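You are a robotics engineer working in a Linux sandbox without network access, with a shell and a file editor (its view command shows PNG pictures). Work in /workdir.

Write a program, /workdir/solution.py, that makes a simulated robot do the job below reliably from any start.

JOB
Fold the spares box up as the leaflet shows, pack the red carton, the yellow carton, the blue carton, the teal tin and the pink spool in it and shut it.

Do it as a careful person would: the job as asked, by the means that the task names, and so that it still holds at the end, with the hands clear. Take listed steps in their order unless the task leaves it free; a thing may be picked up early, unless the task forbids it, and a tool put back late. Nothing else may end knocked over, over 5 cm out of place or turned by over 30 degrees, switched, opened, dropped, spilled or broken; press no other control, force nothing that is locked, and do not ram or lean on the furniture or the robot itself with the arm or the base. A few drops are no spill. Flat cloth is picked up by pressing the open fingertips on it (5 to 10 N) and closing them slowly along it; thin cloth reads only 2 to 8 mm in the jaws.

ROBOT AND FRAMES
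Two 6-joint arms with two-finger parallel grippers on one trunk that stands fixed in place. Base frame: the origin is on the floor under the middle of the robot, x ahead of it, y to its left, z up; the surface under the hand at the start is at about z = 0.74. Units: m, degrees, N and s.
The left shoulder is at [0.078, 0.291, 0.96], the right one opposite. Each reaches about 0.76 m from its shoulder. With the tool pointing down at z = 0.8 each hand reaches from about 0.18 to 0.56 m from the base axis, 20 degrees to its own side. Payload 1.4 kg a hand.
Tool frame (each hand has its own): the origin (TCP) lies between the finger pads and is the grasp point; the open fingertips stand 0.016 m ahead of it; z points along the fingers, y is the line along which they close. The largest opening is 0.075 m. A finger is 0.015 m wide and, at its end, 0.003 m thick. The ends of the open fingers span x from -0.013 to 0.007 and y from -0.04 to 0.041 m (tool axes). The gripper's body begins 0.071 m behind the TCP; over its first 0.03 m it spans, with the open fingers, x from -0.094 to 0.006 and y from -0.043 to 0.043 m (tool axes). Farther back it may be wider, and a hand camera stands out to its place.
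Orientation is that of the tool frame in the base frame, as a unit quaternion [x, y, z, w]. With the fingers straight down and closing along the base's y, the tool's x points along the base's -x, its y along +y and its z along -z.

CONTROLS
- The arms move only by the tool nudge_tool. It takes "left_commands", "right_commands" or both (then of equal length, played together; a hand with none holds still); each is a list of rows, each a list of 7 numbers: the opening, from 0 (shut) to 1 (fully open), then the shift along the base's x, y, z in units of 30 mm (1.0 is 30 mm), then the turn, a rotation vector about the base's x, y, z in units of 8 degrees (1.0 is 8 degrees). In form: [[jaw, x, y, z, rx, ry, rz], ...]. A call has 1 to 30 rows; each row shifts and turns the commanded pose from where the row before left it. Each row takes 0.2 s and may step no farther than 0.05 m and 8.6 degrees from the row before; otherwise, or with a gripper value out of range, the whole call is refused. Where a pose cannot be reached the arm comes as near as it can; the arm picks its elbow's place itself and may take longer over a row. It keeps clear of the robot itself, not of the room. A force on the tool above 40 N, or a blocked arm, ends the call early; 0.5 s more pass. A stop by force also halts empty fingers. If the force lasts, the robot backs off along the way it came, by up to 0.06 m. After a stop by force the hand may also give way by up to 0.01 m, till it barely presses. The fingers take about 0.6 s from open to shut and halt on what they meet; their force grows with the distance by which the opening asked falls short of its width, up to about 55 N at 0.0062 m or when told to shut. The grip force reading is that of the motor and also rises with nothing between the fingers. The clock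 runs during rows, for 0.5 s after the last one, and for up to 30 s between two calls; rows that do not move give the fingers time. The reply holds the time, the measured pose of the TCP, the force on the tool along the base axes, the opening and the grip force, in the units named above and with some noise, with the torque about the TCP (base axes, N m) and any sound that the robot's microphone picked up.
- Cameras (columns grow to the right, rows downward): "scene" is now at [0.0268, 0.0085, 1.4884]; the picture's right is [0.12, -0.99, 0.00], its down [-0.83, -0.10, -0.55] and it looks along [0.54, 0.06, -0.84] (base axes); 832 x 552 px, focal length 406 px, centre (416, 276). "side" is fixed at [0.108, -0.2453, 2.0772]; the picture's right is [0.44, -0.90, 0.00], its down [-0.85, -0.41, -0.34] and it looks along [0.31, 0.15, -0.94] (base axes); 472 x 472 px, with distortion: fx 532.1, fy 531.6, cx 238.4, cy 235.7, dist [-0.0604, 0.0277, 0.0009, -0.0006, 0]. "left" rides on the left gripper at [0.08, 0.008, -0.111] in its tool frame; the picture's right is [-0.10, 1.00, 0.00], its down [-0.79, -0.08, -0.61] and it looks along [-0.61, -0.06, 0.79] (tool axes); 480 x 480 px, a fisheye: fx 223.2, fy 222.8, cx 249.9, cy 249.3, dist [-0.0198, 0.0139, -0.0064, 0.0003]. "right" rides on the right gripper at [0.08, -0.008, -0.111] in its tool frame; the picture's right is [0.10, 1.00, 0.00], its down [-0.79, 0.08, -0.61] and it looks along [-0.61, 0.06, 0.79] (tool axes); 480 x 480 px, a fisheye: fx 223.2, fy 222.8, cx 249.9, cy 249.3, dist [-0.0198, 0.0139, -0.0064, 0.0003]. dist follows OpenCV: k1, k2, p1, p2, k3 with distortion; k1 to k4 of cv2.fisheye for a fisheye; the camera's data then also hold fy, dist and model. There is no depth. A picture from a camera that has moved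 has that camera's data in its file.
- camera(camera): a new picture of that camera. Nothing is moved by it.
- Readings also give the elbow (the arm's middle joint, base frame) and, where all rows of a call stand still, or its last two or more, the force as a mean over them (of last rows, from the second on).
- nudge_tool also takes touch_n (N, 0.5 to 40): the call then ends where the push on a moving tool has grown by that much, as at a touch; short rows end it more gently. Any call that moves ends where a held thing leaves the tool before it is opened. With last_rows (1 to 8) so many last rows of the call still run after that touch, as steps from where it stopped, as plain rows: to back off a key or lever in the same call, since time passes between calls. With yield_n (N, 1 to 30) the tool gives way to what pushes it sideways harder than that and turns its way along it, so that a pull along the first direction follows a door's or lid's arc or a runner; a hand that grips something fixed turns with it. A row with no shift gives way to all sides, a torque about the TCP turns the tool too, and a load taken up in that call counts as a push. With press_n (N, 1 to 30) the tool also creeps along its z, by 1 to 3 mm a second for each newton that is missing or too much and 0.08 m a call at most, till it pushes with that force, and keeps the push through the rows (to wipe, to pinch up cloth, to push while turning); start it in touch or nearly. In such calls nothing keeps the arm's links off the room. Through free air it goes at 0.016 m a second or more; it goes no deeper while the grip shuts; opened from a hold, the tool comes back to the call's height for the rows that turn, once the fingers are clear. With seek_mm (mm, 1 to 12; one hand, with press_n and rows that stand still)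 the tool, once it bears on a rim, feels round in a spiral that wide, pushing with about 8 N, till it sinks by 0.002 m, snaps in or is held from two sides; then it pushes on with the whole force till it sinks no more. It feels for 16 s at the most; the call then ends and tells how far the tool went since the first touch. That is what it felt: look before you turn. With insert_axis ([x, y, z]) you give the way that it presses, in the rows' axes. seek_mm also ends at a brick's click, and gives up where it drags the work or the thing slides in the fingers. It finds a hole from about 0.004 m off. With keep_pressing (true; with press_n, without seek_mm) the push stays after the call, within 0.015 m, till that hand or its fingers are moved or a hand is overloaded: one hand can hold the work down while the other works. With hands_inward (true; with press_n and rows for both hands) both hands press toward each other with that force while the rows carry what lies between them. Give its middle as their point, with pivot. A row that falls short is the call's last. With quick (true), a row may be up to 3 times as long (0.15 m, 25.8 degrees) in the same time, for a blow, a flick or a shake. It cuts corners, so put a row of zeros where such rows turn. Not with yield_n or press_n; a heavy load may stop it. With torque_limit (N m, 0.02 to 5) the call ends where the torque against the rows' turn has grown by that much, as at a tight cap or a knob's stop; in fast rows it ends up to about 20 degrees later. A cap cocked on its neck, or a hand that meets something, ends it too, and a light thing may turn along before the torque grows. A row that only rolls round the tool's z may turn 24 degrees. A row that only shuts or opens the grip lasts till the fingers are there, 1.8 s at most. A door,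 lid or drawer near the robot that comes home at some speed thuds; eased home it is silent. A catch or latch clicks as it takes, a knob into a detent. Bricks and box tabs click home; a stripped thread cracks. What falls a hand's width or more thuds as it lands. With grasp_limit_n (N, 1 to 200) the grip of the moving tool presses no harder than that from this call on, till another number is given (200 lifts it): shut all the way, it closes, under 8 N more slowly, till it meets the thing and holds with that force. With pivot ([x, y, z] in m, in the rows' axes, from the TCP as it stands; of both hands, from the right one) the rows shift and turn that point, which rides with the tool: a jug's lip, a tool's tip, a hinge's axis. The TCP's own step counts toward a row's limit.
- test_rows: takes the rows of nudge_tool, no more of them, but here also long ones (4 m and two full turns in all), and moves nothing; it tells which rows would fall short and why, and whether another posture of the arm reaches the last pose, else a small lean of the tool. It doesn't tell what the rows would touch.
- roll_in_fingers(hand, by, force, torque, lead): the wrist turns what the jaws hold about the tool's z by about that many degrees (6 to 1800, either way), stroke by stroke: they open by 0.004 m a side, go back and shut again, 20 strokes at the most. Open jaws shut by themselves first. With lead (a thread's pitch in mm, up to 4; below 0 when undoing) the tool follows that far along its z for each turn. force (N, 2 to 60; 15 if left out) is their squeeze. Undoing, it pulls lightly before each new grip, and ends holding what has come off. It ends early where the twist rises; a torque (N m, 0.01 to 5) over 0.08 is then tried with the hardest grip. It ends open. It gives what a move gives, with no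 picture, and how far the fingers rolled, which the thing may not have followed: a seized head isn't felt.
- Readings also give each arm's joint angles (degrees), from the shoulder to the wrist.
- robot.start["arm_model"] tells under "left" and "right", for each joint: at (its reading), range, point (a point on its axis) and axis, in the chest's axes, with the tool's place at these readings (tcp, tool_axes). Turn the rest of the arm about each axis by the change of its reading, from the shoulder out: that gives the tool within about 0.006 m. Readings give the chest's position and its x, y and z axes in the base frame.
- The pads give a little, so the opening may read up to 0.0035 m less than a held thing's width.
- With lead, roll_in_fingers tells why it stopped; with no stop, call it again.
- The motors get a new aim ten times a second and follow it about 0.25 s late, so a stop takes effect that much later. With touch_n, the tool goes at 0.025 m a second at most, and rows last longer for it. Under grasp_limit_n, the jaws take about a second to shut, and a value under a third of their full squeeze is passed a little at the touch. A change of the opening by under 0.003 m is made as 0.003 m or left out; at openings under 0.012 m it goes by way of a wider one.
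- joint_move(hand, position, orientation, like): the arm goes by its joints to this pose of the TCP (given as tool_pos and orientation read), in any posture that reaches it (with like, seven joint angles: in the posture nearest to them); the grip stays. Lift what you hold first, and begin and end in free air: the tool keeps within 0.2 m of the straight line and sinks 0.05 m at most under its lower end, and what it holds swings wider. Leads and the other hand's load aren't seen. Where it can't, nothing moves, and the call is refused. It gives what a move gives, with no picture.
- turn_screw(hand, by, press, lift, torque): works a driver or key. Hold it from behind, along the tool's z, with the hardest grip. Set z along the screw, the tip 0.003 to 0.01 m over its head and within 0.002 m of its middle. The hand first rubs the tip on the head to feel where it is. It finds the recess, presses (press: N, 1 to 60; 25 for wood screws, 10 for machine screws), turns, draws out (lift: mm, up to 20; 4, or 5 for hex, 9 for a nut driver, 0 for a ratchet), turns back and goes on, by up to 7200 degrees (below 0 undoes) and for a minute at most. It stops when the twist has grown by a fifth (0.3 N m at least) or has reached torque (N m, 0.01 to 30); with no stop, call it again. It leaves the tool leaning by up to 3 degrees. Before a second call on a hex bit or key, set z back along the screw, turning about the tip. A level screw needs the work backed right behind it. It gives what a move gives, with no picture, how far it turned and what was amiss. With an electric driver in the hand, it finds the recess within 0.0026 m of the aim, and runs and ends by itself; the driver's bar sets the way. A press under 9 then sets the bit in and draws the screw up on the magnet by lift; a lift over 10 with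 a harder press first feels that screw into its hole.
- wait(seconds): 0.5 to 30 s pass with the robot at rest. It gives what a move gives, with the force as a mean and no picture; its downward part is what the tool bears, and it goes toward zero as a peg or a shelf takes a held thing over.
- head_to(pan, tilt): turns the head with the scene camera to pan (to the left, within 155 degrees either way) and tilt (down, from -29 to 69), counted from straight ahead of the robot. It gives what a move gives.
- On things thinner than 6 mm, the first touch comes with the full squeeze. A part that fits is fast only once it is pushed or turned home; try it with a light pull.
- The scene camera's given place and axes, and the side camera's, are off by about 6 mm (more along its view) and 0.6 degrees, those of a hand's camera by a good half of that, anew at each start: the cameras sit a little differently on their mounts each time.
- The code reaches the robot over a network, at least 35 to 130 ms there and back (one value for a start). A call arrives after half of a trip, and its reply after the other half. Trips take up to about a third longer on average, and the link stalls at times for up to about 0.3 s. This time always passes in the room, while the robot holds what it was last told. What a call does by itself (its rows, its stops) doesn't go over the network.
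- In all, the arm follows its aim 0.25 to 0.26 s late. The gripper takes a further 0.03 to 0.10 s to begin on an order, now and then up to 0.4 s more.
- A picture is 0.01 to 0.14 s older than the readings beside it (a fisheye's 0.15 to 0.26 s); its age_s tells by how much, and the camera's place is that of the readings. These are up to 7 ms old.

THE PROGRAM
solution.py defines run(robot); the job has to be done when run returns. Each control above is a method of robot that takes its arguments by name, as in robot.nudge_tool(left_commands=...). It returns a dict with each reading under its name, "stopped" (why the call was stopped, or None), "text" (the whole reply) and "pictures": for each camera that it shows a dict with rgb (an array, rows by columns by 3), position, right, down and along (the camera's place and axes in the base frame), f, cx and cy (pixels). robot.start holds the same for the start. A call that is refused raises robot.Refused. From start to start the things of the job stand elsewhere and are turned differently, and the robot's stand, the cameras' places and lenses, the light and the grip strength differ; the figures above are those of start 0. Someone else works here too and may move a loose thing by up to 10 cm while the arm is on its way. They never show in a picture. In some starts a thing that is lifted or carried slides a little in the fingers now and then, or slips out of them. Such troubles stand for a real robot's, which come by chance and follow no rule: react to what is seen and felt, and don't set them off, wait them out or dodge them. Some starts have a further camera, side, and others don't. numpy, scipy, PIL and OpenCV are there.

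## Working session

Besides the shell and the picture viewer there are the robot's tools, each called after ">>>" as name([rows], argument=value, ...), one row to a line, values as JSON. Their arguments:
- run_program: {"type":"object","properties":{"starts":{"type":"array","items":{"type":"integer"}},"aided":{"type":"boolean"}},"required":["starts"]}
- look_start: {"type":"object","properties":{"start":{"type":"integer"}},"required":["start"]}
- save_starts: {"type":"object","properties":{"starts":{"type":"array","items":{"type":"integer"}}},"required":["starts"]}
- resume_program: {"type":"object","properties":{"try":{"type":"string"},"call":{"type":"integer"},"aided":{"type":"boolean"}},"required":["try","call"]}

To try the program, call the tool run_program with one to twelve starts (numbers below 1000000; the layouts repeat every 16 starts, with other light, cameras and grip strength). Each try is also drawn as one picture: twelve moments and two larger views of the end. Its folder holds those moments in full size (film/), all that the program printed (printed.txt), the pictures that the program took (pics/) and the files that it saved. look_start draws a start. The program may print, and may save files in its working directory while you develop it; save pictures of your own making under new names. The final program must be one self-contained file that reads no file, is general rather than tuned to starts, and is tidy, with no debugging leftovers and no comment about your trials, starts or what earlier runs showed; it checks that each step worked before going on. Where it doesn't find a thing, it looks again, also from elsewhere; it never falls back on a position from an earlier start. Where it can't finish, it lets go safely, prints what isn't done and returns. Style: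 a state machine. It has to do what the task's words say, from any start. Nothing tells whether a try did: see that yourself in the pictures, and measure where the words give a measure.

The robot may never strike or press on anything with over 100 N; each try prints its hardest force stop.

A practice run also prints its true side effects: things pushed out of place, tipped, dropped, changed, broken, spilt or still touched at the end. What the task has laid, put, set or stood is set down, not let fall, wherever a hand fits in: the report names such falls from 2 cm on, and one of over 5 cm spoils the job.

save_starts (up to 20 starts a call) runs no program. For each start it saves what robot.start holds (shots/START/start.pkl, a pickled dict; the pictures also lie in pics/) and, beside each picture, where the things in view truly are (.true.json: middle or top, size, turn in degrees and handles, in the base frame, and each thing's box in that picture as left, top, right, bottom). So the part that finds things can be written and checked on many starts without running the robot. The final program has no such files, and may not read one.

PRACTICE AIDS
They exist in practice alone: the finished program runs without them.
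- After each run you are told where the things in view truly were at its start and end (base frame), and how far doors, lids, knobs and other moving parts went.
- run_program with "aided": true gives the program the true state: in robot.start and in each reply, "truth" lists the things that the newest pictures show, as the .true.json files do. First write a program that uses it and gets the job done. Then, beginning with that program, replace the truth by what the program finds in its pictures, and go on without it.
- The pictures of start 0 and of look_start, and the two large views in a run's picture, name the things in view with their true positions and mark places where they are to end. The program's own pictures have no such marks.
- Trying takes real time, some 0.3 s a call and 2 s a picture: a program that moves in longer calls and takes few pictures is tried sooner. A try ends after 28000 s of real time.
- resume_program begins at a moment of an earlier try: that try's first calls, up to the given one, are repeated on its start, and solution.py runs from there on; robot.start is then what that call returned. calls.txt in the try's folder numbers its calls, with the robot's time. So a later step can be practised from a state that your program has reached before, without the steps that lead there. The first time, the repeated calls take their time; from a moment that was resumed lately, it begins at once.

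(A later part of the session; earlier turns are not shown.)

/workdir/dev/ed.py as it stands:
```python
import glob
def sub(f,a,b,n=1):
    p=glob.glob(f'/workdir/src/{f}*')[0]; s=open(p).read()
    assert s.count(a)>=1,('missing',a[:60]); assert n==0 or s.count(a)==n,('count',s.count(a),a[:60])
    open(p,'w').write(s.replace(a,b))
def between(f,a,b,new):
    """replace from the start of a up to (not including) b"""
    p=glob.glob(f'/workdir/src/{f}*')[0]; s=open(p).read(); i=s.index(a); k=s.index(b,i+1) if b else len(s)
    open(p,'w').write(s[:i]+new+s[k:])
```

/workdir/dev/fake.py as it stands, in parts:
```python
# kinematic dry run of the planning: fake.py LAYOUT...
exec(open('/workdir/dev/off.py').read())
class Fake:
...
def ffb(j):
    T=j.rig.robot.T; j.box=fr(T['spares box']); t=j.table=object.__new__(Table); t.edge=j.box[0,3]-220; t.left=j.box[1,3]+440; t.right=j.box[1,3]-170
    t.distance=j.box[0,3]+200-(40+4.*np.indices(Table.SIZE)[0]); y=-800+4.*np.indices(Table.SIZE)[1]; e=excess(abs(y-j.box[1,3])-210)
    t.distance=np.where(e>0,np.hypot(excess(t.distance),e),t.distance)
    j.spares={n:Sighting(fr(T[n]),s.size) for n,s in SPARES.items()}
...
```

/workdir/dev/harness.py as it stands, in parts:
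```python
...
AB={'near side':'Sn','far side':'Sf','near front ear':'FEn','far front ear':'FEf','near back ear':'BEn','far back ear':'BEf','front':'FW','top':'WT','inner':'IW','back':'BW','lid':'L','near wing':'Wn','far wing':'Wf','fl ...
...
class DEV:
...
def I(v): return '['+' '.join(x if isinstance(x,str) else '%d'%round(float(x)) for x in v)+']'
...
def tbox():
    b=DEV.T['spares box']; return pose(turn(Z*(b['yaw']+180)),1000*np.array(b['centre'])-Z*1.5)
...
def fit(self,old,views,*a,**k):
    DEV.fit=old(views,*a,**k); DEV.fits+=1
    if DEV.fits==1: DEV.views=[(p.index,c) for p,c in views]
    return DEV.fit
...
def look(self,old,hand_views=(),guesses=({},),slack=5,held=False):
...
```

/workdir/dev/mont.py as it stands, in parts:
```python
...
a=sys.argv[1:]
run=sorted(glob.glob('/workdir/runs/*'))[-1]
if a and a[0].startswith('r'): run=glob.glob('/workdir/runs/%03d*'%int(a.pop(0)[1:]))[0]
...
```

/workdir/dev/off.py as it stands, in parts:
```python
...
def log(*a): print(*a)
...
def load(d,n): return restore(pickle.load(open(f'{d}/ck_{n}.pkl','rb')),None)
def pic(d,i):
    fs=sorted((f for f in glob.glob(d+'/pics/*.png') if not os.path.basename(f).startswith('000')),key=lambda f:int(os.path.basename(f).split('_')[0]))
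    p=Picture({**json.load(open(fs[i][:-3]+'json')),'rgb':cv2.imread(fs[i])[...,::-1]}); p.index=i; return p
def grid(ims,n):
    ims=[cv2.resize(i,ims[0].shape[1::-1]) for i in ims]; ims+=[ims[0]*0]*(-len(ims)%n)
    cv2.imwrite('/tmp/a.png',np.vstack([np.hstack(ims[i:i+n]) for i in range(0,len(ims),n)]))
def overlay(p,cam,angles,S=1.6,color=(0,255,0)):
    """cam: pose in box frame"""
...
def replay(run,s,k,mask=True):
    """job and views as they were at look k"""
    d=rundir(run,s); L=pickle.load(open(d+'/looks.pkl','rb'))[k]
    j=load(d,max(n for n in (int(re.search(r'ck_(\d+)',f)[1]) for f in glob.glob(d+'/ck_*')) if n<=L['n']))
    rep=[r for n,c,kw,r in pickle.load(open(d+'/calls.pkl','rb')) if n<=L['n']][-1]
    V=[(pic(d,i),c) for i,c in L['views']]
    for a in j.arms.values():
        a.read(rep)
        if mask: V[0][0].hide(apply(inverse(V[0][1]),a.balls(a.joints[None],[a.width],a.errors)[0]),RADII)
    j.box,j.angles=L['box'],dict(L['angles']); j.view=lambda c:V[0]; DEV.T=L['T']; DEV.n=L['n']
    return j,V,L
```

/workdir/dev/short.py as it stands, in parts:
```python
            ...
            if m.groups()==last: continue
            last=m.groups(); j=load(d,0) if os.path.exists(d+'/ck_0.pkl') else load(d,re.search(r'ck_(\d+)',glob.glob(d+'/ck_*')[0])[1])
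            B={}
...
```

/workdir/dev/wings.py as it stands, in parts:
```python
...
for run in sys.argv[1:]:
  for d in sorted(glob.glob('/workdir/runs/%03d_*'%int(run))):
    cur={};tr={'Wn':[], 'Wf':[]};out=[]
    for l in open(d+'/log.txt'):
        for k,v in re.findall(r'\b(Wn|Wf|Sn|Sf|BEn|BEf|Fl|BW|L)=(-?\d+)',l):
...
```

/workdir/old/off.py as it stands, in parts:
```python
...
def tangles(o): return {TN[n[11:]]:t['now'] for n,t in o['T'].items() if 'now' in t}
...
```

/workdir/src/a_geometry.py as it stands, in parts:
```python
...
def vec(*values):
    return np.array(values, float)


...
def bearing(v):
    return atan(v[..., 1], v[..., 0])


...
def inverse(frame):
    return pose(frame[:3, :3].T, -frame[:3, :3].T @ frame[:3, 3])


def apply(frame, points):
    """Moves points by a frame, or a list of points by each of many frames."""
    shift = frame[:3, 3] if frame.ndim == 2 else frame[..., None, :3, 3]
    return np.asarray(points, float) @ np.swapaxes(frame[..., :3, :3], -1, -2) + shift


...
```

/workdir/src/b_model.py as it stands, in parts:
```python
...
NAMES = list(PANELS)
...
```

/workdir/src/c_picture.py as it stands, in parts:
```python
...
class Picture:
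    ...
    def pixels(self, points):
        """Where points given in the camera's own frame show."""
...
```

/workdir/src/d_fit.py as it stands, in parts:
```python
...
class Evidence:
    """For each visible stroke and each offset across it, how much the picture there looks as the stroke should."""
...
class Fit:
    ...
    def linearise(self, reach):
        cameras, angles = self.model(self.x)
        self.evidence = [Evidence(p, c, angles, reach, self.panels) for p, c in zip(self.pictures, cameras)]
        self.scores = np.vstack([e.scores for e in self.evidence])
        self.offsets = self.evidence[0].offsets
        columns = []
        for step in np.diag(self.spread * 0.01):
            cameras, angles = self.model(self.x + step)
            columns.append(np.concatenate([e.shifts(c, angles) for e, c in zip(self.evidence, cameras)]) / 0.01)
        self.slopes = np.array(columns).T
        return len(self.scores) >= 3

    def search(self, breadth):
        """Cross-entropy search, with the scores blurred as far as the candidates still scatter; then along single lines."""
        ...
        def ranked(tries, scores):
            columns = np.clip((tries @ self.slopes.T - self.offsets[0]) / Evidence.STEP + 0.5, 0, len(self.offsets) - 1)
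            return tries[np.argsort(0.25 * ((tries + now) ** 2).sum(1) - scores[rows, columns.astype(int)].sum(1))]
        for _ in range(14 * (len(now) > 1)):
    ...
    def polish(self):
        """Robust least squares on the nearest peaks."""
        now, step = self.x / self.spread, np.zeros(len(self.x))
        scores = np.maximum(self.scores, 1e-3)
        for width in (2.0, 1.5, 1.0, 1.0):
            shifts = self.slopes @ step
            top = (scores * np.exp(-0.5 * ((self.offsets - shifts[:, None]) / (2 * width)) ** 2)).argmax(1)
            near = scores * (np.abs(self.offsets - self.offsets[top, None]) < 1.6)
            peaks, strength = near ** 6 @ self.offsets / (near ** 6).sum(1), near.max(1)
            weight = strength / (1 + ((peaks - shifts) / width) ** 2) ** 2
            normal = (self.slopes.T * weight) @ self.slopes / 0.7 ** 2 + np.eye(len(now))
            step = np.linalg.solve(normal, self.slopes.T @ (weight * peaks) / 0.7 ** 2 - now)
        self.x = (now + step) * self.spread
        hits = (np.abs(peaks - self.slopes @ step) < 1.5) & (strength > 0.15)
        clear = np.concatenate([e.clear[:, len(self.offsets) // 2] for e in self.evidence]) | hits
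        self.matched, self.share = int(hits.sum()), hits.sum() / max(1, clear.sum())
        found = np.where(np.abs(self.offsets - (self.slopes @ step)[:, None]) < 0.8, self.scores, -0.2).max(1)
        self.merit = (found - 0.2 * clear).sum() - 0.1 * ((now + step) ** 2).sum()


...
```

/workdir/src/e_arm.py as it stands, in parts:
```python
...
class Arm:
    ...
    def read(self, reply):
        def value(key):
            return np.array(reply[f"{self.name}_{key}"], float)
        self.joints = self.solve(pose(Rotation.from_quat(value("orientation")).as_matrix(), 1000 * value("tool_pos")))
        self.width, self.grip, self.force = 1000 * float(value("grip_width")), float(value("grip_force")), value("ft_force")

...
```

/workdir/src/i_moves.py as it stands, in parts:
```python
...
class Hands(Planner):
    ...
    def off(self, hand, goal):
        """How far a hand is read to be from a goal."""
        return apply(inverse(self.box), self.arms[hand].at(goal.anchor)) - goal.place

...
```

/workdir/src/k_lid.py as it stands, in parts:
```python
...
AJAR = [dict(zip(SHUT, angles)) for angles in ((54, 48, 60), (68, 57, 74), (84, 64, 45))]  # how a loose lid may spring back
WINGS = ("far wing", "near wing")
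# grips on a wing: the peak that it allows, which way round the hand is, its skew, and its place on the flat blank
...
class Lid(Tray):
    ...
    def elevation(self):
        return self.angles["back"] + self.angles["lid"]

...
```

```bash
cd /workdir; for s in 19 47; do ./sh1 97 $s shut 1 200 | grep "look" | head -5; done; cat > dev/vl.py <<'E'
# vl.py RUN:START:LOOK ... : views with the true shape overlaid
import sys; A=sys.argv[1:]
exec(open('/workdir/dev/off.py').read())
ims=[]
for a in A:
    r,s,k=map(int,a.split(':')); j,V,L=replay(r,s,k)
    ims+=[overlay(p,inverse(L['after'])@c,None) for p,c in V[:2]]
grid(ims,2)
E
python3 dev/vl.py 97:17:84 97:18:81
```

```text
762 look 87 146 0.93 d[0 2 0] err[1 -3 0] 
# 778 look 88 115 0.87 d[0 6 0] err[1 -6 0] L 65(67)
# 792 look 89 109 0.68 d[1 9 0] err[-1 5 0] BW 77(87) L 96(85) Fl 68(92)
# 795 look 90 91 0.52 d[0 0 0] err[3 -4 1] L 96(83)
# TROUBLE the box doesn't look as it should look<look<shut_lid
688 look 82 157 0.98 d[-1 0 0] err[1 -5 0] 
# 704 look 83 67 0.82 d[-1 10 1] err[1 -4 -1] L 65(64)
# 717 look 84 61 0.91 d[2 -1 0] err[2 -5 -1] BW 90(88) L 81(84) Fl 90(92)
# 725 look 85 128 0.98 d[-1 6 0] err[3 1 -1] BW 83(87) L 101(94) Fl 88(86) Wf 87(91) Wn 91(90)
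```

View /tmp/a.png

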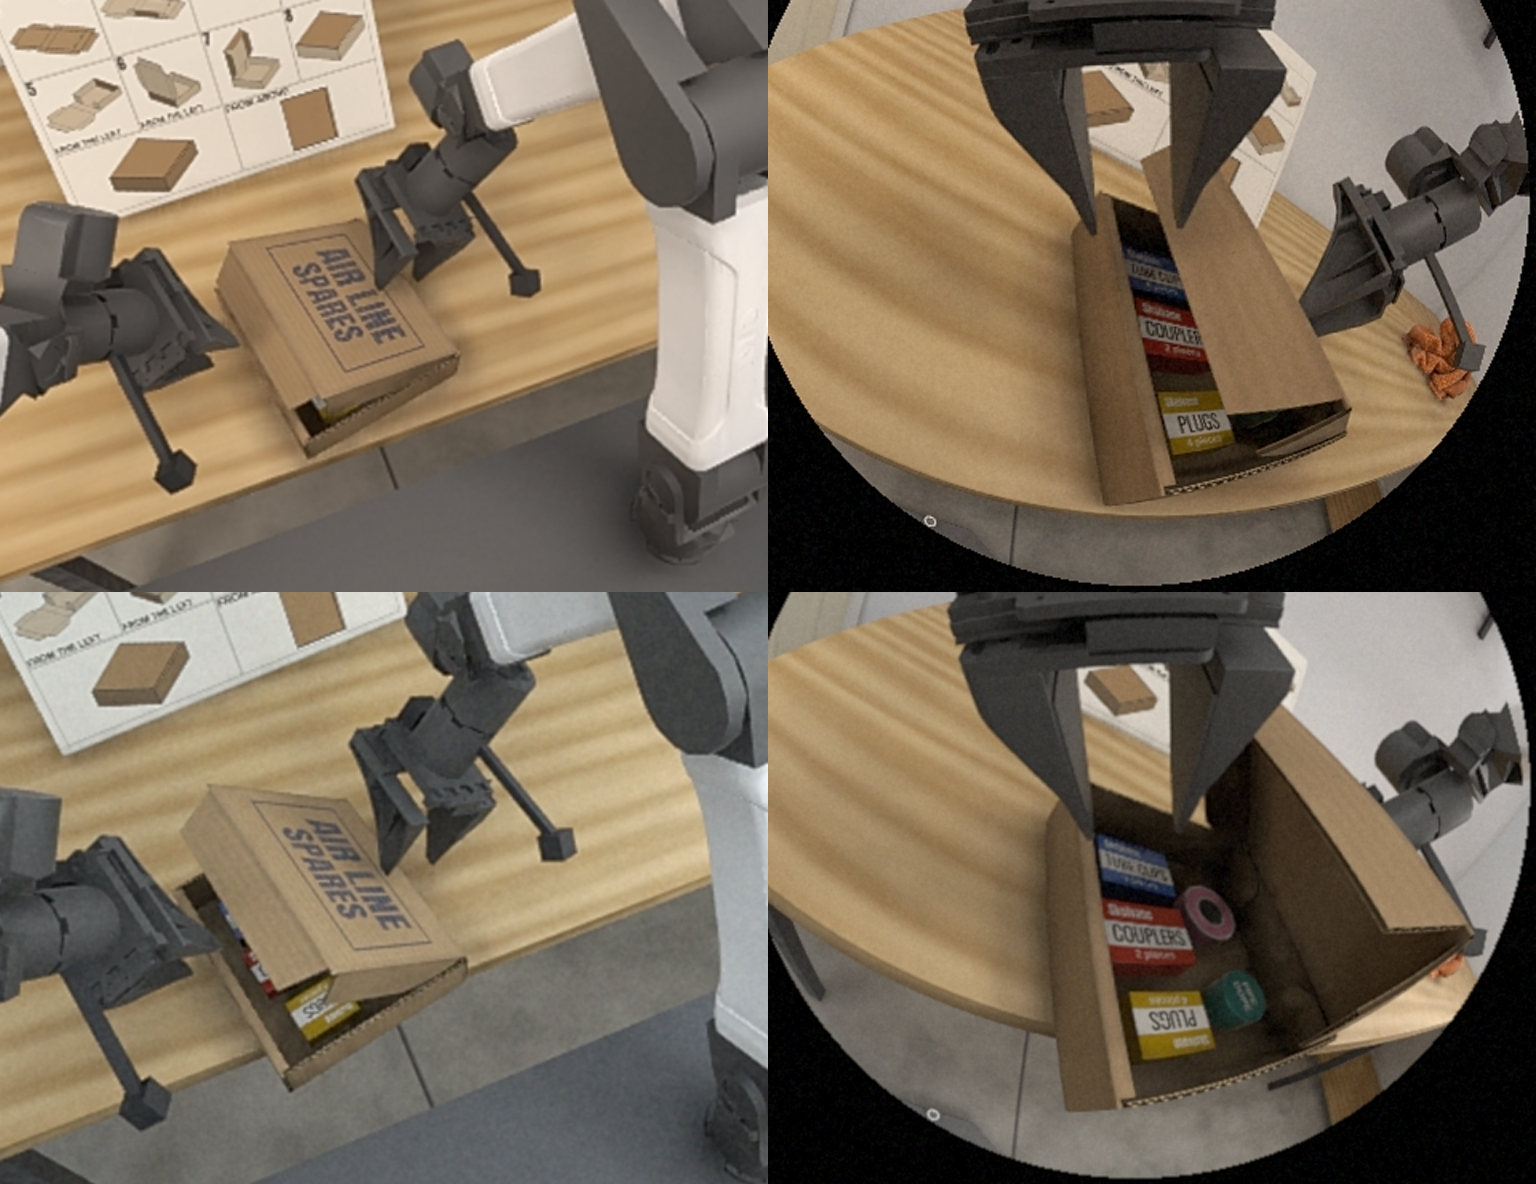

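```bash
cd /workdir; cat > dev/shutset.py <<'E'
# collect the looks of the shut phase with their truth -> /workdir/dev/shutset.pkl
exec(open('/workdir/dev/off.py').read())
S=[]
for d in sorted(glob.glob('/workdir/runs/*')):
    r=int(os.path.basename(d)[:3]); s=int(d.split('start')[1])
    if r not in (81,89,94,97) and r<98 or not os.path.exists(d+'/looks.pkl') or not glob.glob(d+'/pics/*.png') or not os.path.exists(d+'/ck_0.pkl'): continue
    m=re.search(r'@ (\d+) shut',open(d+'/log.txt').read())
    if not m: continue
    Ls=pickle.load(open(d+'/looks.pkl','rb')); ks=[k for k,L in enumerate(Ls) if L['n']>int(m[1]) and len(L['guesses'])>1 and 'lid' in L['guesses'][0]]
    if not ks or not Ls[0]['T']: continue
    DEV.T=Ls[ks[0]-1]['T']; off=Ls[ks[0]-1]['after']@inverse(tbox())
    for k in ks[:8]:
        j,V,L=replay(r,s,k); g=L['guesses'][0]
        kind='half' if len(g)==1 else 'tuck' if len(g)==3 and 'far wing' not in g and 'near wing' not in g and g['lid']==84 else 'end' if len(g)==5 else None
        if kind: S.append(dict(id=(r,s,k),kind=kind,views=[(vars(p),c) for p,c in V],box=L['box'],angles=L['angles'],guesses=L['guesses'],slack=L['slack'],tbox=off@tbox(),tang=tangles(),tilt=DEV.T['spares box']['tilt'],first=k in ks[:3]))
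pickle.dump(S,open('/workdir/dev/shutset.pkl','wb')); print(len(S),Counter(x['kind'] for x in S))
E
time python3 dev/shutset.py; ls -la dev/shutset.pkl; cat src/c_picture.py; sed -n '1,/^class Fit/p' src/d_fit.py
```

```text
117 Counter({'tuck': 44, 'half': 42, 'end': 31})
-rw-r--r-- 1 agent agent 1533412513 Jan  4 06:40 dev/shutset.pkl
# ---------------------------------------------------------------- pictures

class Picture:
    """A camera's picture with its lens and its pose as the robot reads it."""

    def __init__(self, data):
        self.rgb = np.ascontiguousarray(data["rgb"])
        axes = np.array([data["right"], data["down"], data["along"]], float).T
        self.pose = pose(Rotation.from_matrix(axes).as_matrix(), 1000 * np.asarray(data["position"], float))
        self.focal = vec(data["f"], data.get("fy", data["f"]))
        self.centre = vec(data["cx"], data["cy"]) - 0.5
        self.fisheye = data.get("model") == "fisheye"
        self.dist = np.asarray(data.get("dist", np.zeros(5)), float)
        red, green, blue = np.moveaxis(np.log(self.rgb.astype(np.float32) + 4), 2, 0)
        self.open = np.pad(np.ones_like(red[4:-4, 4:-4]), 4)
        # brightness, yellowness and redness; light and shade add to the first alone
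        self.tones = np.dstack([(red + green + blue) / 3, (red + green) / 2 - blue, red - green])

    def pixels(self, points):
        """Where points given in the camera's own frame show."""
        x, y, z = np.moveaxis(points, -1, 0)
        k = self.dist
        if self.fisheye:
            radius = np.hypot(x, y) + 1e-9
            angle = np.arctan2(radius, z)
            gain = angle * np.polyval([k[3], k[2], k[1], k[0], 1], np.minimum(angle, 1.5) ** 2) / radius
            u, v = x * gain, y * gain
        else:
            a, b = x / np.maximum(z, 1), y / np.maximum(z, 1)
            r2 = a * a + b * b
            gain = np.polyval([k[4], k[1], k[0], 1], r2)
            u = a * gain + 2 * k[2] * a * b + k[3] * (r2 + 2 * a * a)
            v = b * gain + 2 * k[3] * a * b + k[2] * (r2 + 2 * b * b)
        return np.stack([u, v], -1) * self.focal + self.centre

    def hide(self, centres, radii):
        """Leaves out what lies behind some balls, which are given in the camera's frame."""
        for (column, row), radius in zip(self.pixels(centres), self.focal[0] * radii / np.maximum(centres[:, 2], 100)):
            cv2.circle(self.open, (int(column), int(row)), int(radius), 0, -1)

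    def shows(self, pixels):
        inside = self.sample(pixels, self.open) > 0.5
        return inside & (np.linalg.norm(pixels - self.centre, axis=-1) < 236) if self.fisheye else inside

    def sample(self, pixels, image=None):
        grid = pixels.astype(np.float32).reshape(pixels.shape[0], -1, 2)
        values = cv2.remap(self.tones if image is None else image, grid, None, cv2.INTER_LINEAR)
        return values.reshape(pixels.shape[:-1] + values.shape[2:])


# ---------------------------------------------------------------- fitting the blank's lines to a picture

class Strokes:
    """The creases and cut edges of the flat blank, in short pieces."""

    def __init__(self):
        lines = [(0, "o", vec(s * 37, 85, CARD), vec(s * 75, 85, CARD)) for s in (-1, 1)]
        for index, panel in enumerate(PANELS.values()):
            lines += [(index, *line) for line in zip(panel.kinds, panel.outline, np.roll(panel.outline, -1, axis=0))]
        rows = []
        for index, kind, a, b in lines:
            a, b = a + 3 * unit(b - a), b - 3 * unit(b - a)
            count = max(1, round(np.linalg.norm(b - a) / 19)) * (kind != "-")
            rows += [(index, kind, a + (b - a) * (i + 0.5) / count, (b - a) / count / 2) for i in range(count)]
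        self.panel, self.kind, self.middle, self.half = map(np.array, zip(*rows))

    def placed(self, angles, index):
        """Middles and half lengths of some strokes at the given crease angles."""
        frames = np.array(list(panel_frames(angles).values()))[self.panel[index]]
        middle, half = (np.einsum("nij,nj->ni", frames[:, :3, :3], v[index]) for v in (self.middle, self.half))
        return middle + frames[:, :3, 3], half


STROKES = Strokes()


class Evidence:
    """For each visible stroke and each offset across it, how much the picture there looks as the stroke should."""
    STEP, BLUR = 0.5, 0.9
    WINDOW = np.arange(-6.25, 6.3, STEP)
    GRAIN, DRIFT = (0.012, 0.007), (0.013, 0.005)  # noise of a profile's steps in either tone: each alone, and together

    def __init__(self, picture, camera, angles, reach, panels):
        self.picture = picture
        eye, view = camera[:3, 3], inverse(camera)

        def show(points):
            return picture.pixels(apply(view, points))
        index = np.flatnonzero(np.isin(STROKES.panel, [NAMES.index(name) for name in panels]))
        middle, half = STROKES.placed(angles, index)
        solid, along = Solid(angles), show(middle + half) - show(middle - half)
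        aside = unit(np.cross(half, middle - eye))
        depths = solid.cast(eye, unit(np.vstack([middle + 2.5 * aside, middle - 2.5 * aside]) - eye))[0].reshape(2, -1)
        keep = depths.max(0) > np.linalg.norm(middle - eye, axis=1) - 9
        keep &= picture.shows(show(middle)) & (np.linalg.norm(along, axis=1) > 3)
        self.index, self.offsets = index[keep], np.arange(-reach, reach + 0.1, self.STEP)
        middle, half, aside = middle[keep], half[keep], aside[keep]
        self.centre, self.across = show(middle), unit(along[keep, ::-1] * [1, -1])
        self.scores = self.clear = np.zeros((0, len(self.offsets)), bool)
        if keep.any():
            aside /= ((show(middle + aside) - self.centre) * self.across).sum(1)[:, None]
            rays = unit(middle[:, None] + aside[:, None] * self.WINDOW[:, None] - eye)
            self.features = solid.cast(eye, rays.reshape(-1, 3))[1].reshape(*rays.shape[:2], -1)
            line = show(middle[:, None] + half[:, None] * np.linspace(-0.9, 0.9, 12)[:, None])
            span = np.arange(self.WINDOW[0] - reach, self.WINDOW[-1] + reach + 0.1, self.STEP)
            grid = line[:, :, None] + self.across[:, None, None] * span[:, None]
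            self.rate(picture.sample(grid), picture.shows(grid))

    def rate(self, tones, shown):
        """Scores the odds that a profile's steps come from the expected surfaces rather than from plain card or table."""
        warm = tones[..., 1] + tones[..., 2]
        brown = shown & (np.abs(warm - np.percentile(warm[:, :, warm.shape[2] // 2], 65)) < 0.35)
        self.clear = sliding_window_view(brown.mean(1), len(self.WINDOW), axis=1)[..., 4:-4].min(2) > 0.7
        self.steps = np.diff(sliding_window_view(tones.mean(1), len(self.WINDOW), axis=1)[..., 2:-2:2])
        basis = np.diff(ndimage.gaussian_filter1d(self.features, self.BLUR / self.STEP, axis=1, mode="nearest")[:, 2:-2:2], axis=1)
        count, odds = basis.shape[1], 0
        apart = np.subtract.outer(np.arange(count), np.arange(count))
        for tone in (0, 1):
            mean, spread = Solid.LOOKS.T[2 * tone:2 * tone + 2]
            plain = self.GRAIN[tone] ** 2 * np.eye(count) + self.DRIFT[tone] ** 2 * np.exp(-(apart / 4) ** 2)
            expected = basis @ mean
            cover = plain + (basis * spread ** 2) @ basis.swapaxes(1, 2) + np.eye(count) * (0.5 * expected[:, None]) ** 2
            odds += likelihood(self.steps[:, :, tone] - expected[:, None], cover) - likelihood(self.steps[:, :, tone], plain[None])
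        self.scores = np.tanh(np.logaddexp(odds, -1.5) / 10) * self.clear

    def shifts(self, camera, angles):
        """How far across themselves the strokes move in the picture with another pose."""
        middle = STROKES.placed(angles, self.index)[0]
        return ((self.picture.pixels(apply(inverse(camera), middle)) - self.centre) * self.across).sum(1)


def likelihood(values, cover, freedom=5):
    """Log density of a heavy-tailed distribution, but for a constant."""
    square = ((values @ np.linalg.inv(cover)) * values).sum(-1)
    return -0.5 * (np.linalg.slogdet(cover)[1][:, None] + (freedom + values.shape[-1]) * np.log1p(square / freedom))


class Fit:
real	0m12.580s
user	0m8.677s
sys	0m2.689s
```

```bash
cd /workdir; sed -i "s/views=\[(vars(p),c) for p,c in V\]/views=[({**vars(p),'tones':None,'open':p.open>0.5},c) for p,c in V]/" dev/shutset.py; python3 dev/shutset.py; cat > dev/shutev.py <<'E'
# shutev.py [truth] : replay the shut looks, list the wrong ones
import sys; A=sys.argv[1:]
exec(open('/workdir/dev/off.py').read())
def log(*a): pass
S=pickle.load(open('/workdir/dev/shutset.pkl','rb'))
def mk(v):
    p=object.__new__(Picture); vars(p).update(v); p.open=np.float32(p.open)
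    r,g,b=np.moveaxis(np.log(p.rgb.astype(np.float32)+4),2,0); p.tones=np.dstack([(r+g+b)/3,(r+g)/2-b,r-g]); return p
def job(x):
    V=[(mk(v),c) for v,c in x['views']]; j=object.__new__(Job); j.box,j.angles=x['box'],dict(x['angles']); j.view=lambda c:V[c!='scene']; DEV.T={}; return j,V
def say(x,box,ang,share,merit):
    e=inverse(x['tbox'])@box; return 'e%s BW%d L%d Fl%d %.2f m%d'%(I([*e[:2,3],bearing(e[:3,0])]),ang['back'],ang['lid'],ang['flap'],share,merit)
def do(j,V,x): j.look(V[1:],x['guesses'],x['slack'],x['kind']=='tuck')
for a in A:
    if a.endswith('.py'): exec(open(a).read())
def one(x):
    j,V=job(x); t=x['tang']; note=''; t0=time.process_time()
    try: do(j,V,x)
    except Trouble: note='TROUBLE'
    dt=time.process_time()-t0
    f=DEV.fit; e=inverse(x['tbox'])@j.box
    bad=bool(note) or np.hypot(*e[:2,3])>5 or abs(j.elevation()-t['back']-t['lid'])>3.5 or abs(j.angles['back']-t['back'])>4.5 or (x['kind']=='tuck' and abs(j.angles['flap']-t['flap'])>10)
    out='%s %s%s tilt%d T[%d %d %d] %s %s'%(x['id'],x['kind'],'*'*x['first'],x['tilt'],t['back'],t['lid'],t['flap'],say(x,j.box,j.angles,f.share,f.merit),note)
    if bad and 'truth' in A:
        ang={**x['angles'],**t}; g=j.fit(V,x['tbox'],ang,2,{n:2 for n,a in ang.items() if abs(a)>3},passes=((8,0.4),(4,0))); out+=' | '+say(x,g.box,g.angles,g.share,g.merit)
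    return bad,out,dt
if __name__=='__main__':
    from multiprocessing import Pool
    S=[x for x in S if not {'half','tuck','end'}&set(A) or x['kind'] in A]
    def idx(i): return one(S[i])
    R=Pool(2).map(idx,range(len(S)))
    for b,o,dt in R:
        if b: print(o)
    print(sum(r[0] for r in R),'bad of',len(R),'%.1fs'%np.mean([r[2] for r in R]))
E
time python3 dev/shutev.py truth; sed -n '/^class Solid/,$p' src/b_model.py
```

```text
117 Counter({'tuck': 44, 'half': 42, 'end': 31})
(81, 1, 111) tuck tilt0 T[90 72 72] e[1 -2 0] BW90 L75 Fl93 0.86 m92  | e[-1 -1 0] BW90 L72 Fl70 0.86 m81
(81, 6, 91) tuck tilt0 T[90 57 79] e[-1 -34 1] BW91 L81 Fl90 0.64 m51  | e[-1 0 0] BW91 L56 Fl80 0.92 m84
(89, 21, 113) half tilt0 T[90 68 53] e[0 -2 1] BW90 L77 Fl70 0.73 m34  | e[0 -1 1] BW90 L69 Fl52 0.79 m39
(89, 25, 98) tuck* tilt0 T[87 86 91] e[-1 -1 -1] BW88 L85 Fl78 0.89 m107  | e[-1 -1 0] BW87 L86 Fl91 0.91 m101
(94, 12, 90) half* tilt0 T[90 64 74] e[0 -2 0] BW90 L61 Fl84 0.88 m112  | e[0 -1 0] BW90 L64 Fl76 0.86 m98
(94, 21, 112) half tilt0 T[83 47 77] e[-1 0 1] BW90 L48 Fl76 0.90 m49  | e[0 -1 0] BW83 L49 Fl78 0.90 m50
(94, 36, 87) tuck* tilt0 T[88 82 93] e[0 -3 -1] BW81 L89 Fl88 0.87 m76  | e[-1 -2 -1] BW87 L82 Fl92 0.91 m84
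(94, 39, 93) tuck* tilt0 T[90 88 92] e[0 1 0] BW91 L87 Fl62 0.96 m65  | e[0 0 0] BW90 L86 Fl91 0.92 m72
(97, 17, 84) half* tilt0 T[90 63 74] e[1 -3 -1] BW90 L57 Fl79 0.90 m85  | e[0 0 0] BW92 L62 Fl76 0.88 m68
(97, 18, 81) half* tilt0 T[90 44 70] e[0 -13 0] BW90 L49 Fl74 0.64 m44  | e[0 -1 0] BW91 L43 Fl70 0.87 m81
(97, 18, 82) tuck* tilt0 T[90 60 76] e[1 -23 0] BW90 L49 Fl74 0.56 m37  | e[-1 1 0] BW90 L60 Fl76 0.87 m64
(97, 18, 83) half* tilt0 T[90 54 76] e[1 -12 0] BW90 L60 Fl74 0.61 m37  | e[-1 0 1] BW90 L53 Fl77 0.84 m61
(97, 19, 89) tuck* tilt0 T[87 84 91] e[0 9 -1] BW76 L95 Fl67 0.68 m56  | e[-1 0 0] BW87 L84 Fl91 0.94 m57
(97, 19, 90) half* tilt0 T[87 82 92] e[2 -1 0] BW76 L95 Fl67 0.52 m29 TROUBLE | e[-1 -1 0] BW88 L82 Fl92 0.96 m76
(97, 19, 92) half tilt0 T[90 80 69] e[-1 -5 0] BW90 L82 Fl86 0.74 m56  | e[-1 0 0] BW89 L81 Fl68 0.83 m60
(97, 19, 94) half tilt0 T[90 84 55] e[0 -3 -1] BW93 L83 Fl41 0.50 m25 TROUBLE | e[-1 -1 0] BW90 L84 Fl53 0.87 m64
(97, 47, 85) end* tilt0 T[87 93 86] e[0 7 -1] BW82 L100 Fl88 0.98 m78  | e[-1 1 0] BW86 L95 Fl85 0.93 m67
(97, 47, 86) half tilt0 T[87 92 86] e[1 4 0] BW90 L70 Fl88 0.76 m37  | e[1 1 0] BW87 L93 Fl86 0.93 m42
(97, 47, 87) tuck tilt0 T[87 93 86] e[0 5 -1] BW82 L100 Fl64 0.98 m73  | e[0 1 0] BW87 L94 Fl86 0.95 m65
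(97, 47, 88) half tilt0 T[87 93 86] e[1 4 -1] BW82 L80 Fl64 0.71 m31  | e[0 2 0] BW87 L94 Fl86 0.94 m45
(97, 47, 89) tuck tilt0 T[87 93 86] e[0 6 -1] BW82 L101 Fl61 0.94 m71  | e[0 2 0] BW86 L94 Fl86 0.89 m60
(97, 47, 90) half tilt0 T[87 93 86] e[1 8 -1] BW82 L46 Fl61 0.72 m24  | e[0 1 0] BW87 L94 Fl86 0.91 m44
22 bad of 117 0.9s
class Solid:
    """The blank at some crease angles, each panel as the space behind eight planes: its sides, then its faces."""
    # what a surface's brightness and yellowness are made of: mean and spread of each feature's share in either
    LOOKS = np.array([
        (0, 0.2, 0, 0.06),  # normal along u
        (0, 0.2, 0, 0.06),  # normal along v
        (0.3, 0.12, -0.05, 0.04),  # normal upward
        (0.03, 0.12, 0.08, 0.06),  # table
        (-0.16, 0.15, 0.03, 0.03),  # outer face
        (-0.26, 0.13, 0.04, 0.06),  # cut rim
        (-0.06, 0.05, 0.01, 0.02),  # crease line
        (-0.24, 0.17, 0.05, 0.02),  # slot
        (-0.12, 0.12, 0, 0.04),  # narrow nook
        (-0.1, 0.2, 0, 0.03),  # wide nook
    ])

    def __init__(self, angles):
        self.frames = np.array(list(panel_frames(angles).values()))
        self.backs = np.linalg.inv(self.frames)
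        planes = SIDES.copy()
        planes[:, 0, 3] -= [min(abs(angles.get(name, 0)) / 90, 1) for name in NAMES]
        self.planes = np.float32(np.swapaxes(planes @ self.backs, 0, 1))

    def heights(self, points):
        return self.planes[..., :3] @ np.float32(points).T + self.planes[..., 3:]

    def cast(self, eye, rays):
        """How far rays from the eye go, and the features of the surfaces that they meet."""
        slopes = self.planes[..., :3] @ np.float32(rays).T + np.float32(1e-9)
        crossings = -self.heights(eye[None]) / slopes
        entries = np.where(slopes < 0, crossings, 0)
        entry = entries.max(0)
        entry[entry > np.where(slopes > 0, crossings, np.inf).min(0)] = np.inf
        panel, to_table = entry.argmin(0), eye[2] / np.maximum(-rays[:, 2], 0.05)
        side = entries[:, panel, np.arange(len(rays))].argmax(0)
        card, depth = entry.min(0) < to_table, np.minimum(entry.min(0), to_table)
        points = eye + rays * depth[:, None]
        normals = np.where(card[:, None], self.planes[side, panel, :3], Z)
        flat = np.einsum("nij,nj->ni", self.backs[panel], np.c_[points, np.ones(len(rays))])
        inset = -np.einsum("nij,nj->ni", SIDES[panel], flat)
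        line = np.exp(-0.5 * (np.where(CREASED[panel], inset, 99).min(1) / 1.5) ** 2) * card * (side == 7)
        slot = card & (panel == 0) & (np.abs(np.abs(flat[:, 0]) - 56) < 19) & (np.abs(flat[:, 1] - 85.3) < 2)
        nooks = [1 - np.clip(self.heights(points + size * normals).max(0).min(0) / size, 0, 1) for size in (4, 20)]
        return depth, np.column_stack([normals, ~card, card & (side == 6), card & CUT[panel, side], line, slot, *nooks])


def bounding_planes(panel):
    along = np.roll(panel.outline, -1, axis=0) - panel.outline
    normals = unit(np.cross(along, Z))
    normals *= np.sign(((panel.outline - panel.outline.mean(0)) * normals).sum(1))[:, None]
    sides = np.c_[normals, -(panel.outline * normals).sum(1)]
    return np.vstack([sides, [(0, 0, 1, -99)] * (6 - len(sides)) + [(0, 0, -1, 0), (0, 0, 1, -CARD)]])


SIDES = np.array([bounding_planes(panel) for panel in PANELS.values()])
CUT, CREASED = (np.array([[kind in kinds for kind in panel.kinds.ljust(8)] for panel in PANELS.values()]) for kinds in ("e", "c-"))


real	0m58.191s
user	1m45.439s
sys	0m0.556s
```

```bash
cd /workdir; cat > dev/shutvw.py <<'E'
import sys; ids=[tuple(map(int,a.split(':'))) for a in sys.argv[1:] if ':' in a]; __name__='x'
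exec(open('/workdir/dev/shutev.py').read())
ims=[]
def draw(f):
    for p,c,e in zip(f.pictures,f.cameras,[Evidence(p,c,f.angles,1,NAMES) for p,c in zip(f.pictures,f.cameras)]):
        Sx=2.0 if p.fisheye else 3.5; im=cv2.resize(p.rgb,None,fx=Sx,fy=Sx,interpolation=cv2.INTER_CUBIC)[...,::-1].copy()
        for ce,ac,sc,cl in zip(e.centre,e.across,e.scores.max(1),e.clear[:,2]):
            al=ac[::-1]*[1,-1]*3; col=(0,255,0) if sc>.5 else (0,255,255) if sc>.15 else (0,0,255) if cl else (255,0,0)
            cv2.line(im,*[tuple((((q+.5)*Sx-.5)*16).astype(int).tolist()) for q in(ce-al,ce+al)],col,1,cv2.LINE_AA,4)
        m=(p.pixels(apply(inverse(c),vec(-20,30,50)))*Sx).astype(int)+600; im=np.pad(im,((600,600),(600,600),(0,0)))[m[1]-260:m[1]+260,m[0]-290:m[0]+290]
        ims.append(np.ascontiguousarray(im[::-1,::-1] if p.fisheye else im))
for x in S:
    if x['id'] in ids:
        j,V=job(x)
        with suppress(Trouble): do(j,V,x)
        draw(DEV.fit); ang={**x['angles'],**x['tang']}; draw(j.fit(V,x['tbox'],ang,2,{n:2 for n,a in ang.items() if abs(a)>3},passes=((8,0.4),(4,0))))
grid(ims,2)
E
python3 dev/shutvw.py 97:17:84
```

```text
(no output)
```

View /tmp/a.png

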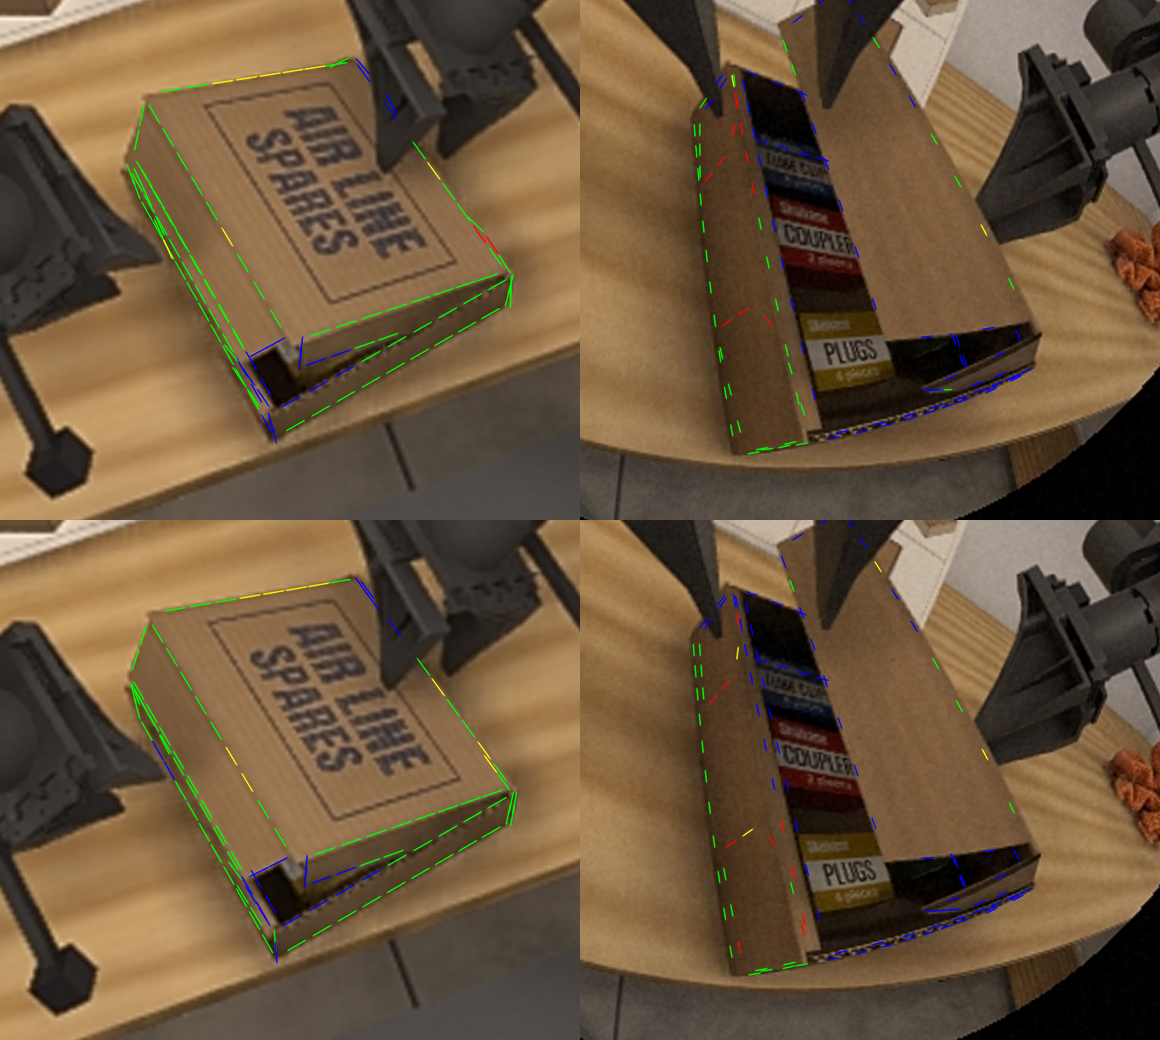

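```bash
cd /workdir; grep -n "LOCKED\|self.look(" src/*.py | cut -c1-190; cat > dev/allev.py <<'E'
# allev.py RUN.. [x.py] [v]: replay all multi-guess looks before the shut phase; count wrong ones per kind
import sys; A=sys.argv[1:]
exec(open('/workdir/dev/off.py').read())
def log(*a): pass
for a in A:
    if a.endswith('.py'): exec(open(a).read())
S=[]
for r in [int(a) for a in A if a.isdigit()]:
    for d in sorted(glob.glob('/workdir/runs/%03d_*'%r)):
        m=re.search(r'@ (\d+) shut',open(d+'/log.txt').read()); Ls=pickle.load(open(d+'/looks.pkl','rb'))
        S+=[(r,int(d.split('start')[1]),k) for k,L in enumerate(Ls) if len(L['guesses'])>1 and (not m or L['n']<int(m[1]))]
def one(id):
    j,V,L=replay(*id); t=tangles(); note=''; t0=time.process_time(); g=list(L['guesses'][0])
    try: j.look(V[1:],L['guesses'],L['slack'])
    except Trouble: note='TROUBLE'
    e=[j.angles[n]-t.get(n,j.angles[n]) for n in (g[:1] if 'side' in g[0] else g)]
    return id,AB[g[0]][:2 if 'ear' in g[0].split() or 'side' not in g[0] else 1]+str(len(g)),99 if note else np.abs(e).max(),' '.join('%s%d(%d)'%(AB[n],j.angles[n],t.get(n,0)) for n in g),time.process_time()-t0
from multiprocessing import Pool
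R=Pool(2).map(one,S)
for k in sorted({r[1] for r in R}):
    e=np.array([r[2] for r in R if r[1]==k]); print(k,len(e),'med %.1f'%np.median(e),'>5:%d >10:%d'%((e>5).sum(),(e>10).sum()),end=' | ')
print('%.1fs'%np.mean([r[4] for r in R]))
if 'v' in A: print('; '.join('%d:%d:%d '%r[0]+r[3] for r in R if r[2]>10))
E
time python3 dev/allev.py 94 97 v
```

```text
src/i_moves.py:89:        self.look([self.view(hand)], [{name: self.angles[name] for name in names}], 2.5 if held else 5, held)
src/i_moves.py:112:        self.look(views, self.guesses, slack)
src/j_tray.py:7:SPRUNG, ROLLED, LOCKED = ({"front": front, "top": top, "inner": inner} for front, top, inner in ((52, 54, 62), (90, 78, 102), (90, 87, 93)))
src/j_tray.py:328:        self.expect(LOCKED, SPRUNG)
src/k_lid.py:152:            self.look([self.view("left")], [{"lid": lid} for lid in (62, 78, 50, 40)], slack=8)
src/k_lid.py:211:        self.look([self.view("left")], [TUCKED, {"back": 90, "lid": 79, "flap": 70}, {"back": 90, "lid": 84, "flap": 48}], held=True)
src/m_machine.py:66:        self.look()
src/m_machine.py:116:            self.angles.update(LOCKED)
BE2 54 med 3.0 >5:9 >10:5 | BW2 21 med 0.8 >5:0 >10:0 | FE2 59 med 1.7 >5:3 >10:0 | FW2 21 med 1.3 >5:3 >10:1 | FW3 45 med 4.5 >5:20 >10:4 | Fl3 22 med 2.7 >5:5 >10:3 | IW1 21 med 3.3 >5:2 >10:1 | S1 49 med 0.6 >5:0 >10:0 | S3 45 med 1.4 >5:4 >10:1 | Wf3 26 med 2.3 >5:1 >10:0 | Wn3 42 med 1.1 >5:0 >10:0 | 0.8s
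94:14:20 BEf72(86) Sf88(88); 94:14:52 FW89(89) WT81(89) IW100(89); 94:21:18 BEf-33(86) Sf88(87); 94:21:21 BEf-33(86) Sf88(87); 94:21:24 BEf70(86) Sf88(87); 94:30:45 IW-3(12); 94:30:53 FW89(89) WT79(89) IW100(89); 94:36:68 Fl88(74) BW18(21) L14(10); 94:38:47 FW89(89) WT80(77) IW88(101); 94:38:71 Fl60(74) BW23(25) L8(7); 97:17:39 FW30(37) IW28(15); 97:19:23 BEn97(85) Sn86(89); 97:19:42 FW54(52) WT10(51) IW23(17); 97:19:72 Fl85(74) BW22(23) L8(7); 97:29:6 Sn64(87) FEn0(-22) BEn13(-19)
real	2m49.576s
user	5m29.312s
sys	0m2.446s
```

```bash
cd /workdir; rm -rf src_old2; cp -r src src_old2; python3 - <<'E'
exec(open('/workdir/dev/ed.py').read())
sub('d_fit','''        self.scores = self.clear = np.zeros''','''        self.weights = self.lonesomeness(np.linalg.norm(along[keep], axis=1))
        self.scores = self.clear = np.zeros''')
sub('d_fit','''    def rate(self, tones, shown):''','''    def lonesomeness(self, lengths):
        """Each stroke's share of the line that it shows on; strokes that fall together count as one."""
        apart = self.centre - self.centre[:, None]
        across, along = ((apart * way[:, None]).sum(2) for way in (self.across, self.across[:, ::-1] * [1, -1]))
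        overlap = np.maximum(1 - 2 * np.abs(along) / np.add.outer(lengths, lengths), 0) * (self.across @ self.across.T) ** 2
        return 1 / (overlap * np.exp(-0.5 * (across / 3.5) ** 2)).sum(1)

    def rate(self, tones, shown):''')
sub('d_fit','''        self.offsets = self.evidence[0].offsets
''','''        self.offsets, self.weights = self.evidence[0].offsets, np.concatenate([e.weights for e in self.evidence])
''')
sub('d_fit','scores[rows, columns.astype(int)].sum(1))]','scores[rows, columns.astype(int)] @ self.weights)]')
sub('d_fit','(found - 0.2 * clear).sum() -','(found - 0.2 * clear) @ self.weights -')
E
python3 dev/shutev.py | cut -c1-90;  python3 dev/allev.py 94 97 v
```

```text
(81, 6, 91) tuck tilt0 T[90 57 79] e[-1 -34 1] BW90 L83 Fl90 0.65 m18 
(89, 21, 115) end tilt0 T[88 94 85] e[1 -1 1] BW89 L96 Fl87 0.87 m37 
(94, 21, 112) half tilt0 T[83 47 77] e[-1 0 1] BW90 L48 Fl76 0.85 m40 
(94, 24, 84) half* tilt0 T[90 67 74] e[-1 -1 0] BW90 L64 Fl74 0.87 m54 
(94, 39, 93) tuck* tilt0 T[90 88 92] e[0 1 0] BW92 L77 Fl89 0.88 m41 
(97, 17, 84) half* tilt0 T[90 63 74] e[0 -3 -1] BW90 L57 Fl79 0.91 m46 
(97, 18, 82) tuck* tilt0 T[90 60 76] e[1 -23 0] BW90 L49 Fl74 0.60 m11 
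(97, 19, 90) half* tilt0 T[87 82 92] e[3 0 1] BW76 L78 Fl67 0.64 m19 
(97, 19, 92) half tilt0 T[90 80 69] e[-1 -6 0] BW90 L81 Fl86 0.74 m29 
(97, 19, 94) half tilt0 T[90 84 55] e[0 -5 0] BW93 L80 Fl41 0.89 m33 
(97, 47, 86) half tilt0 T[87 92 86] e[1 3 0] BW90 L75 Fl88 0.82 m20 
(97, 47, 87) tuck tilt0 T[87 93 86] e[0 5 0] BW83 L99 Fl62 0.95 m38 
(97, 47, 88) half tilt0 T[87 93 86] e[1 3 -1] BW82 L79 Fl64 0.68 m19 
(97, 47, 89) tuck tilt0 T[87 93 86] e[1 6 -1] BW82 L100 Fl61 0.93 m38 
(97, 47, 90) half tilt0 T[87 93 86] e[1 7 -1] BW82 L77 Fl61 0.64 m18 
15 bad of 117 0.9s
BE2 54 med 2.7 >5:11 >10:3 | BW2 21 med 0.6 >5:0 >10:0 | FE2 59 med 1.6 >5:5 >10:1 | FW2 21 med 3.2 >5:3 >10:0 | FW3 45 med 4.6 >5:22 >10:2 | Fl3 22 med 1.4 >5:2 >10:0 | IW1 21 med 2.8 >5:2 >10:1 | S1 49 med 0.6 >5:0 >10:0 | S3 45 med 1.5 >5:4 >10:1 | Wf3 26 med 2.2 >5:6 >10:0 | Wn3 42 med 1.2 >5:0 >10:0 | 0.8s
94:21:18 BEf-33(86) Sf88(87); 94:21:21 BEf71(86) Sf88(87); 94:21:24 BEf71(86) Sf88(87); 94:30:45 IW-2(12); 94:39:41 FEn72(84) Sn87(87); 97:19:42 FW54(52) WT23(51) IW41(17); 97:19:50 FW89(89) WT79(89) IW99(89); 97:29:6 Sn64(87) FEn0(-22) BEn12(-19)
```

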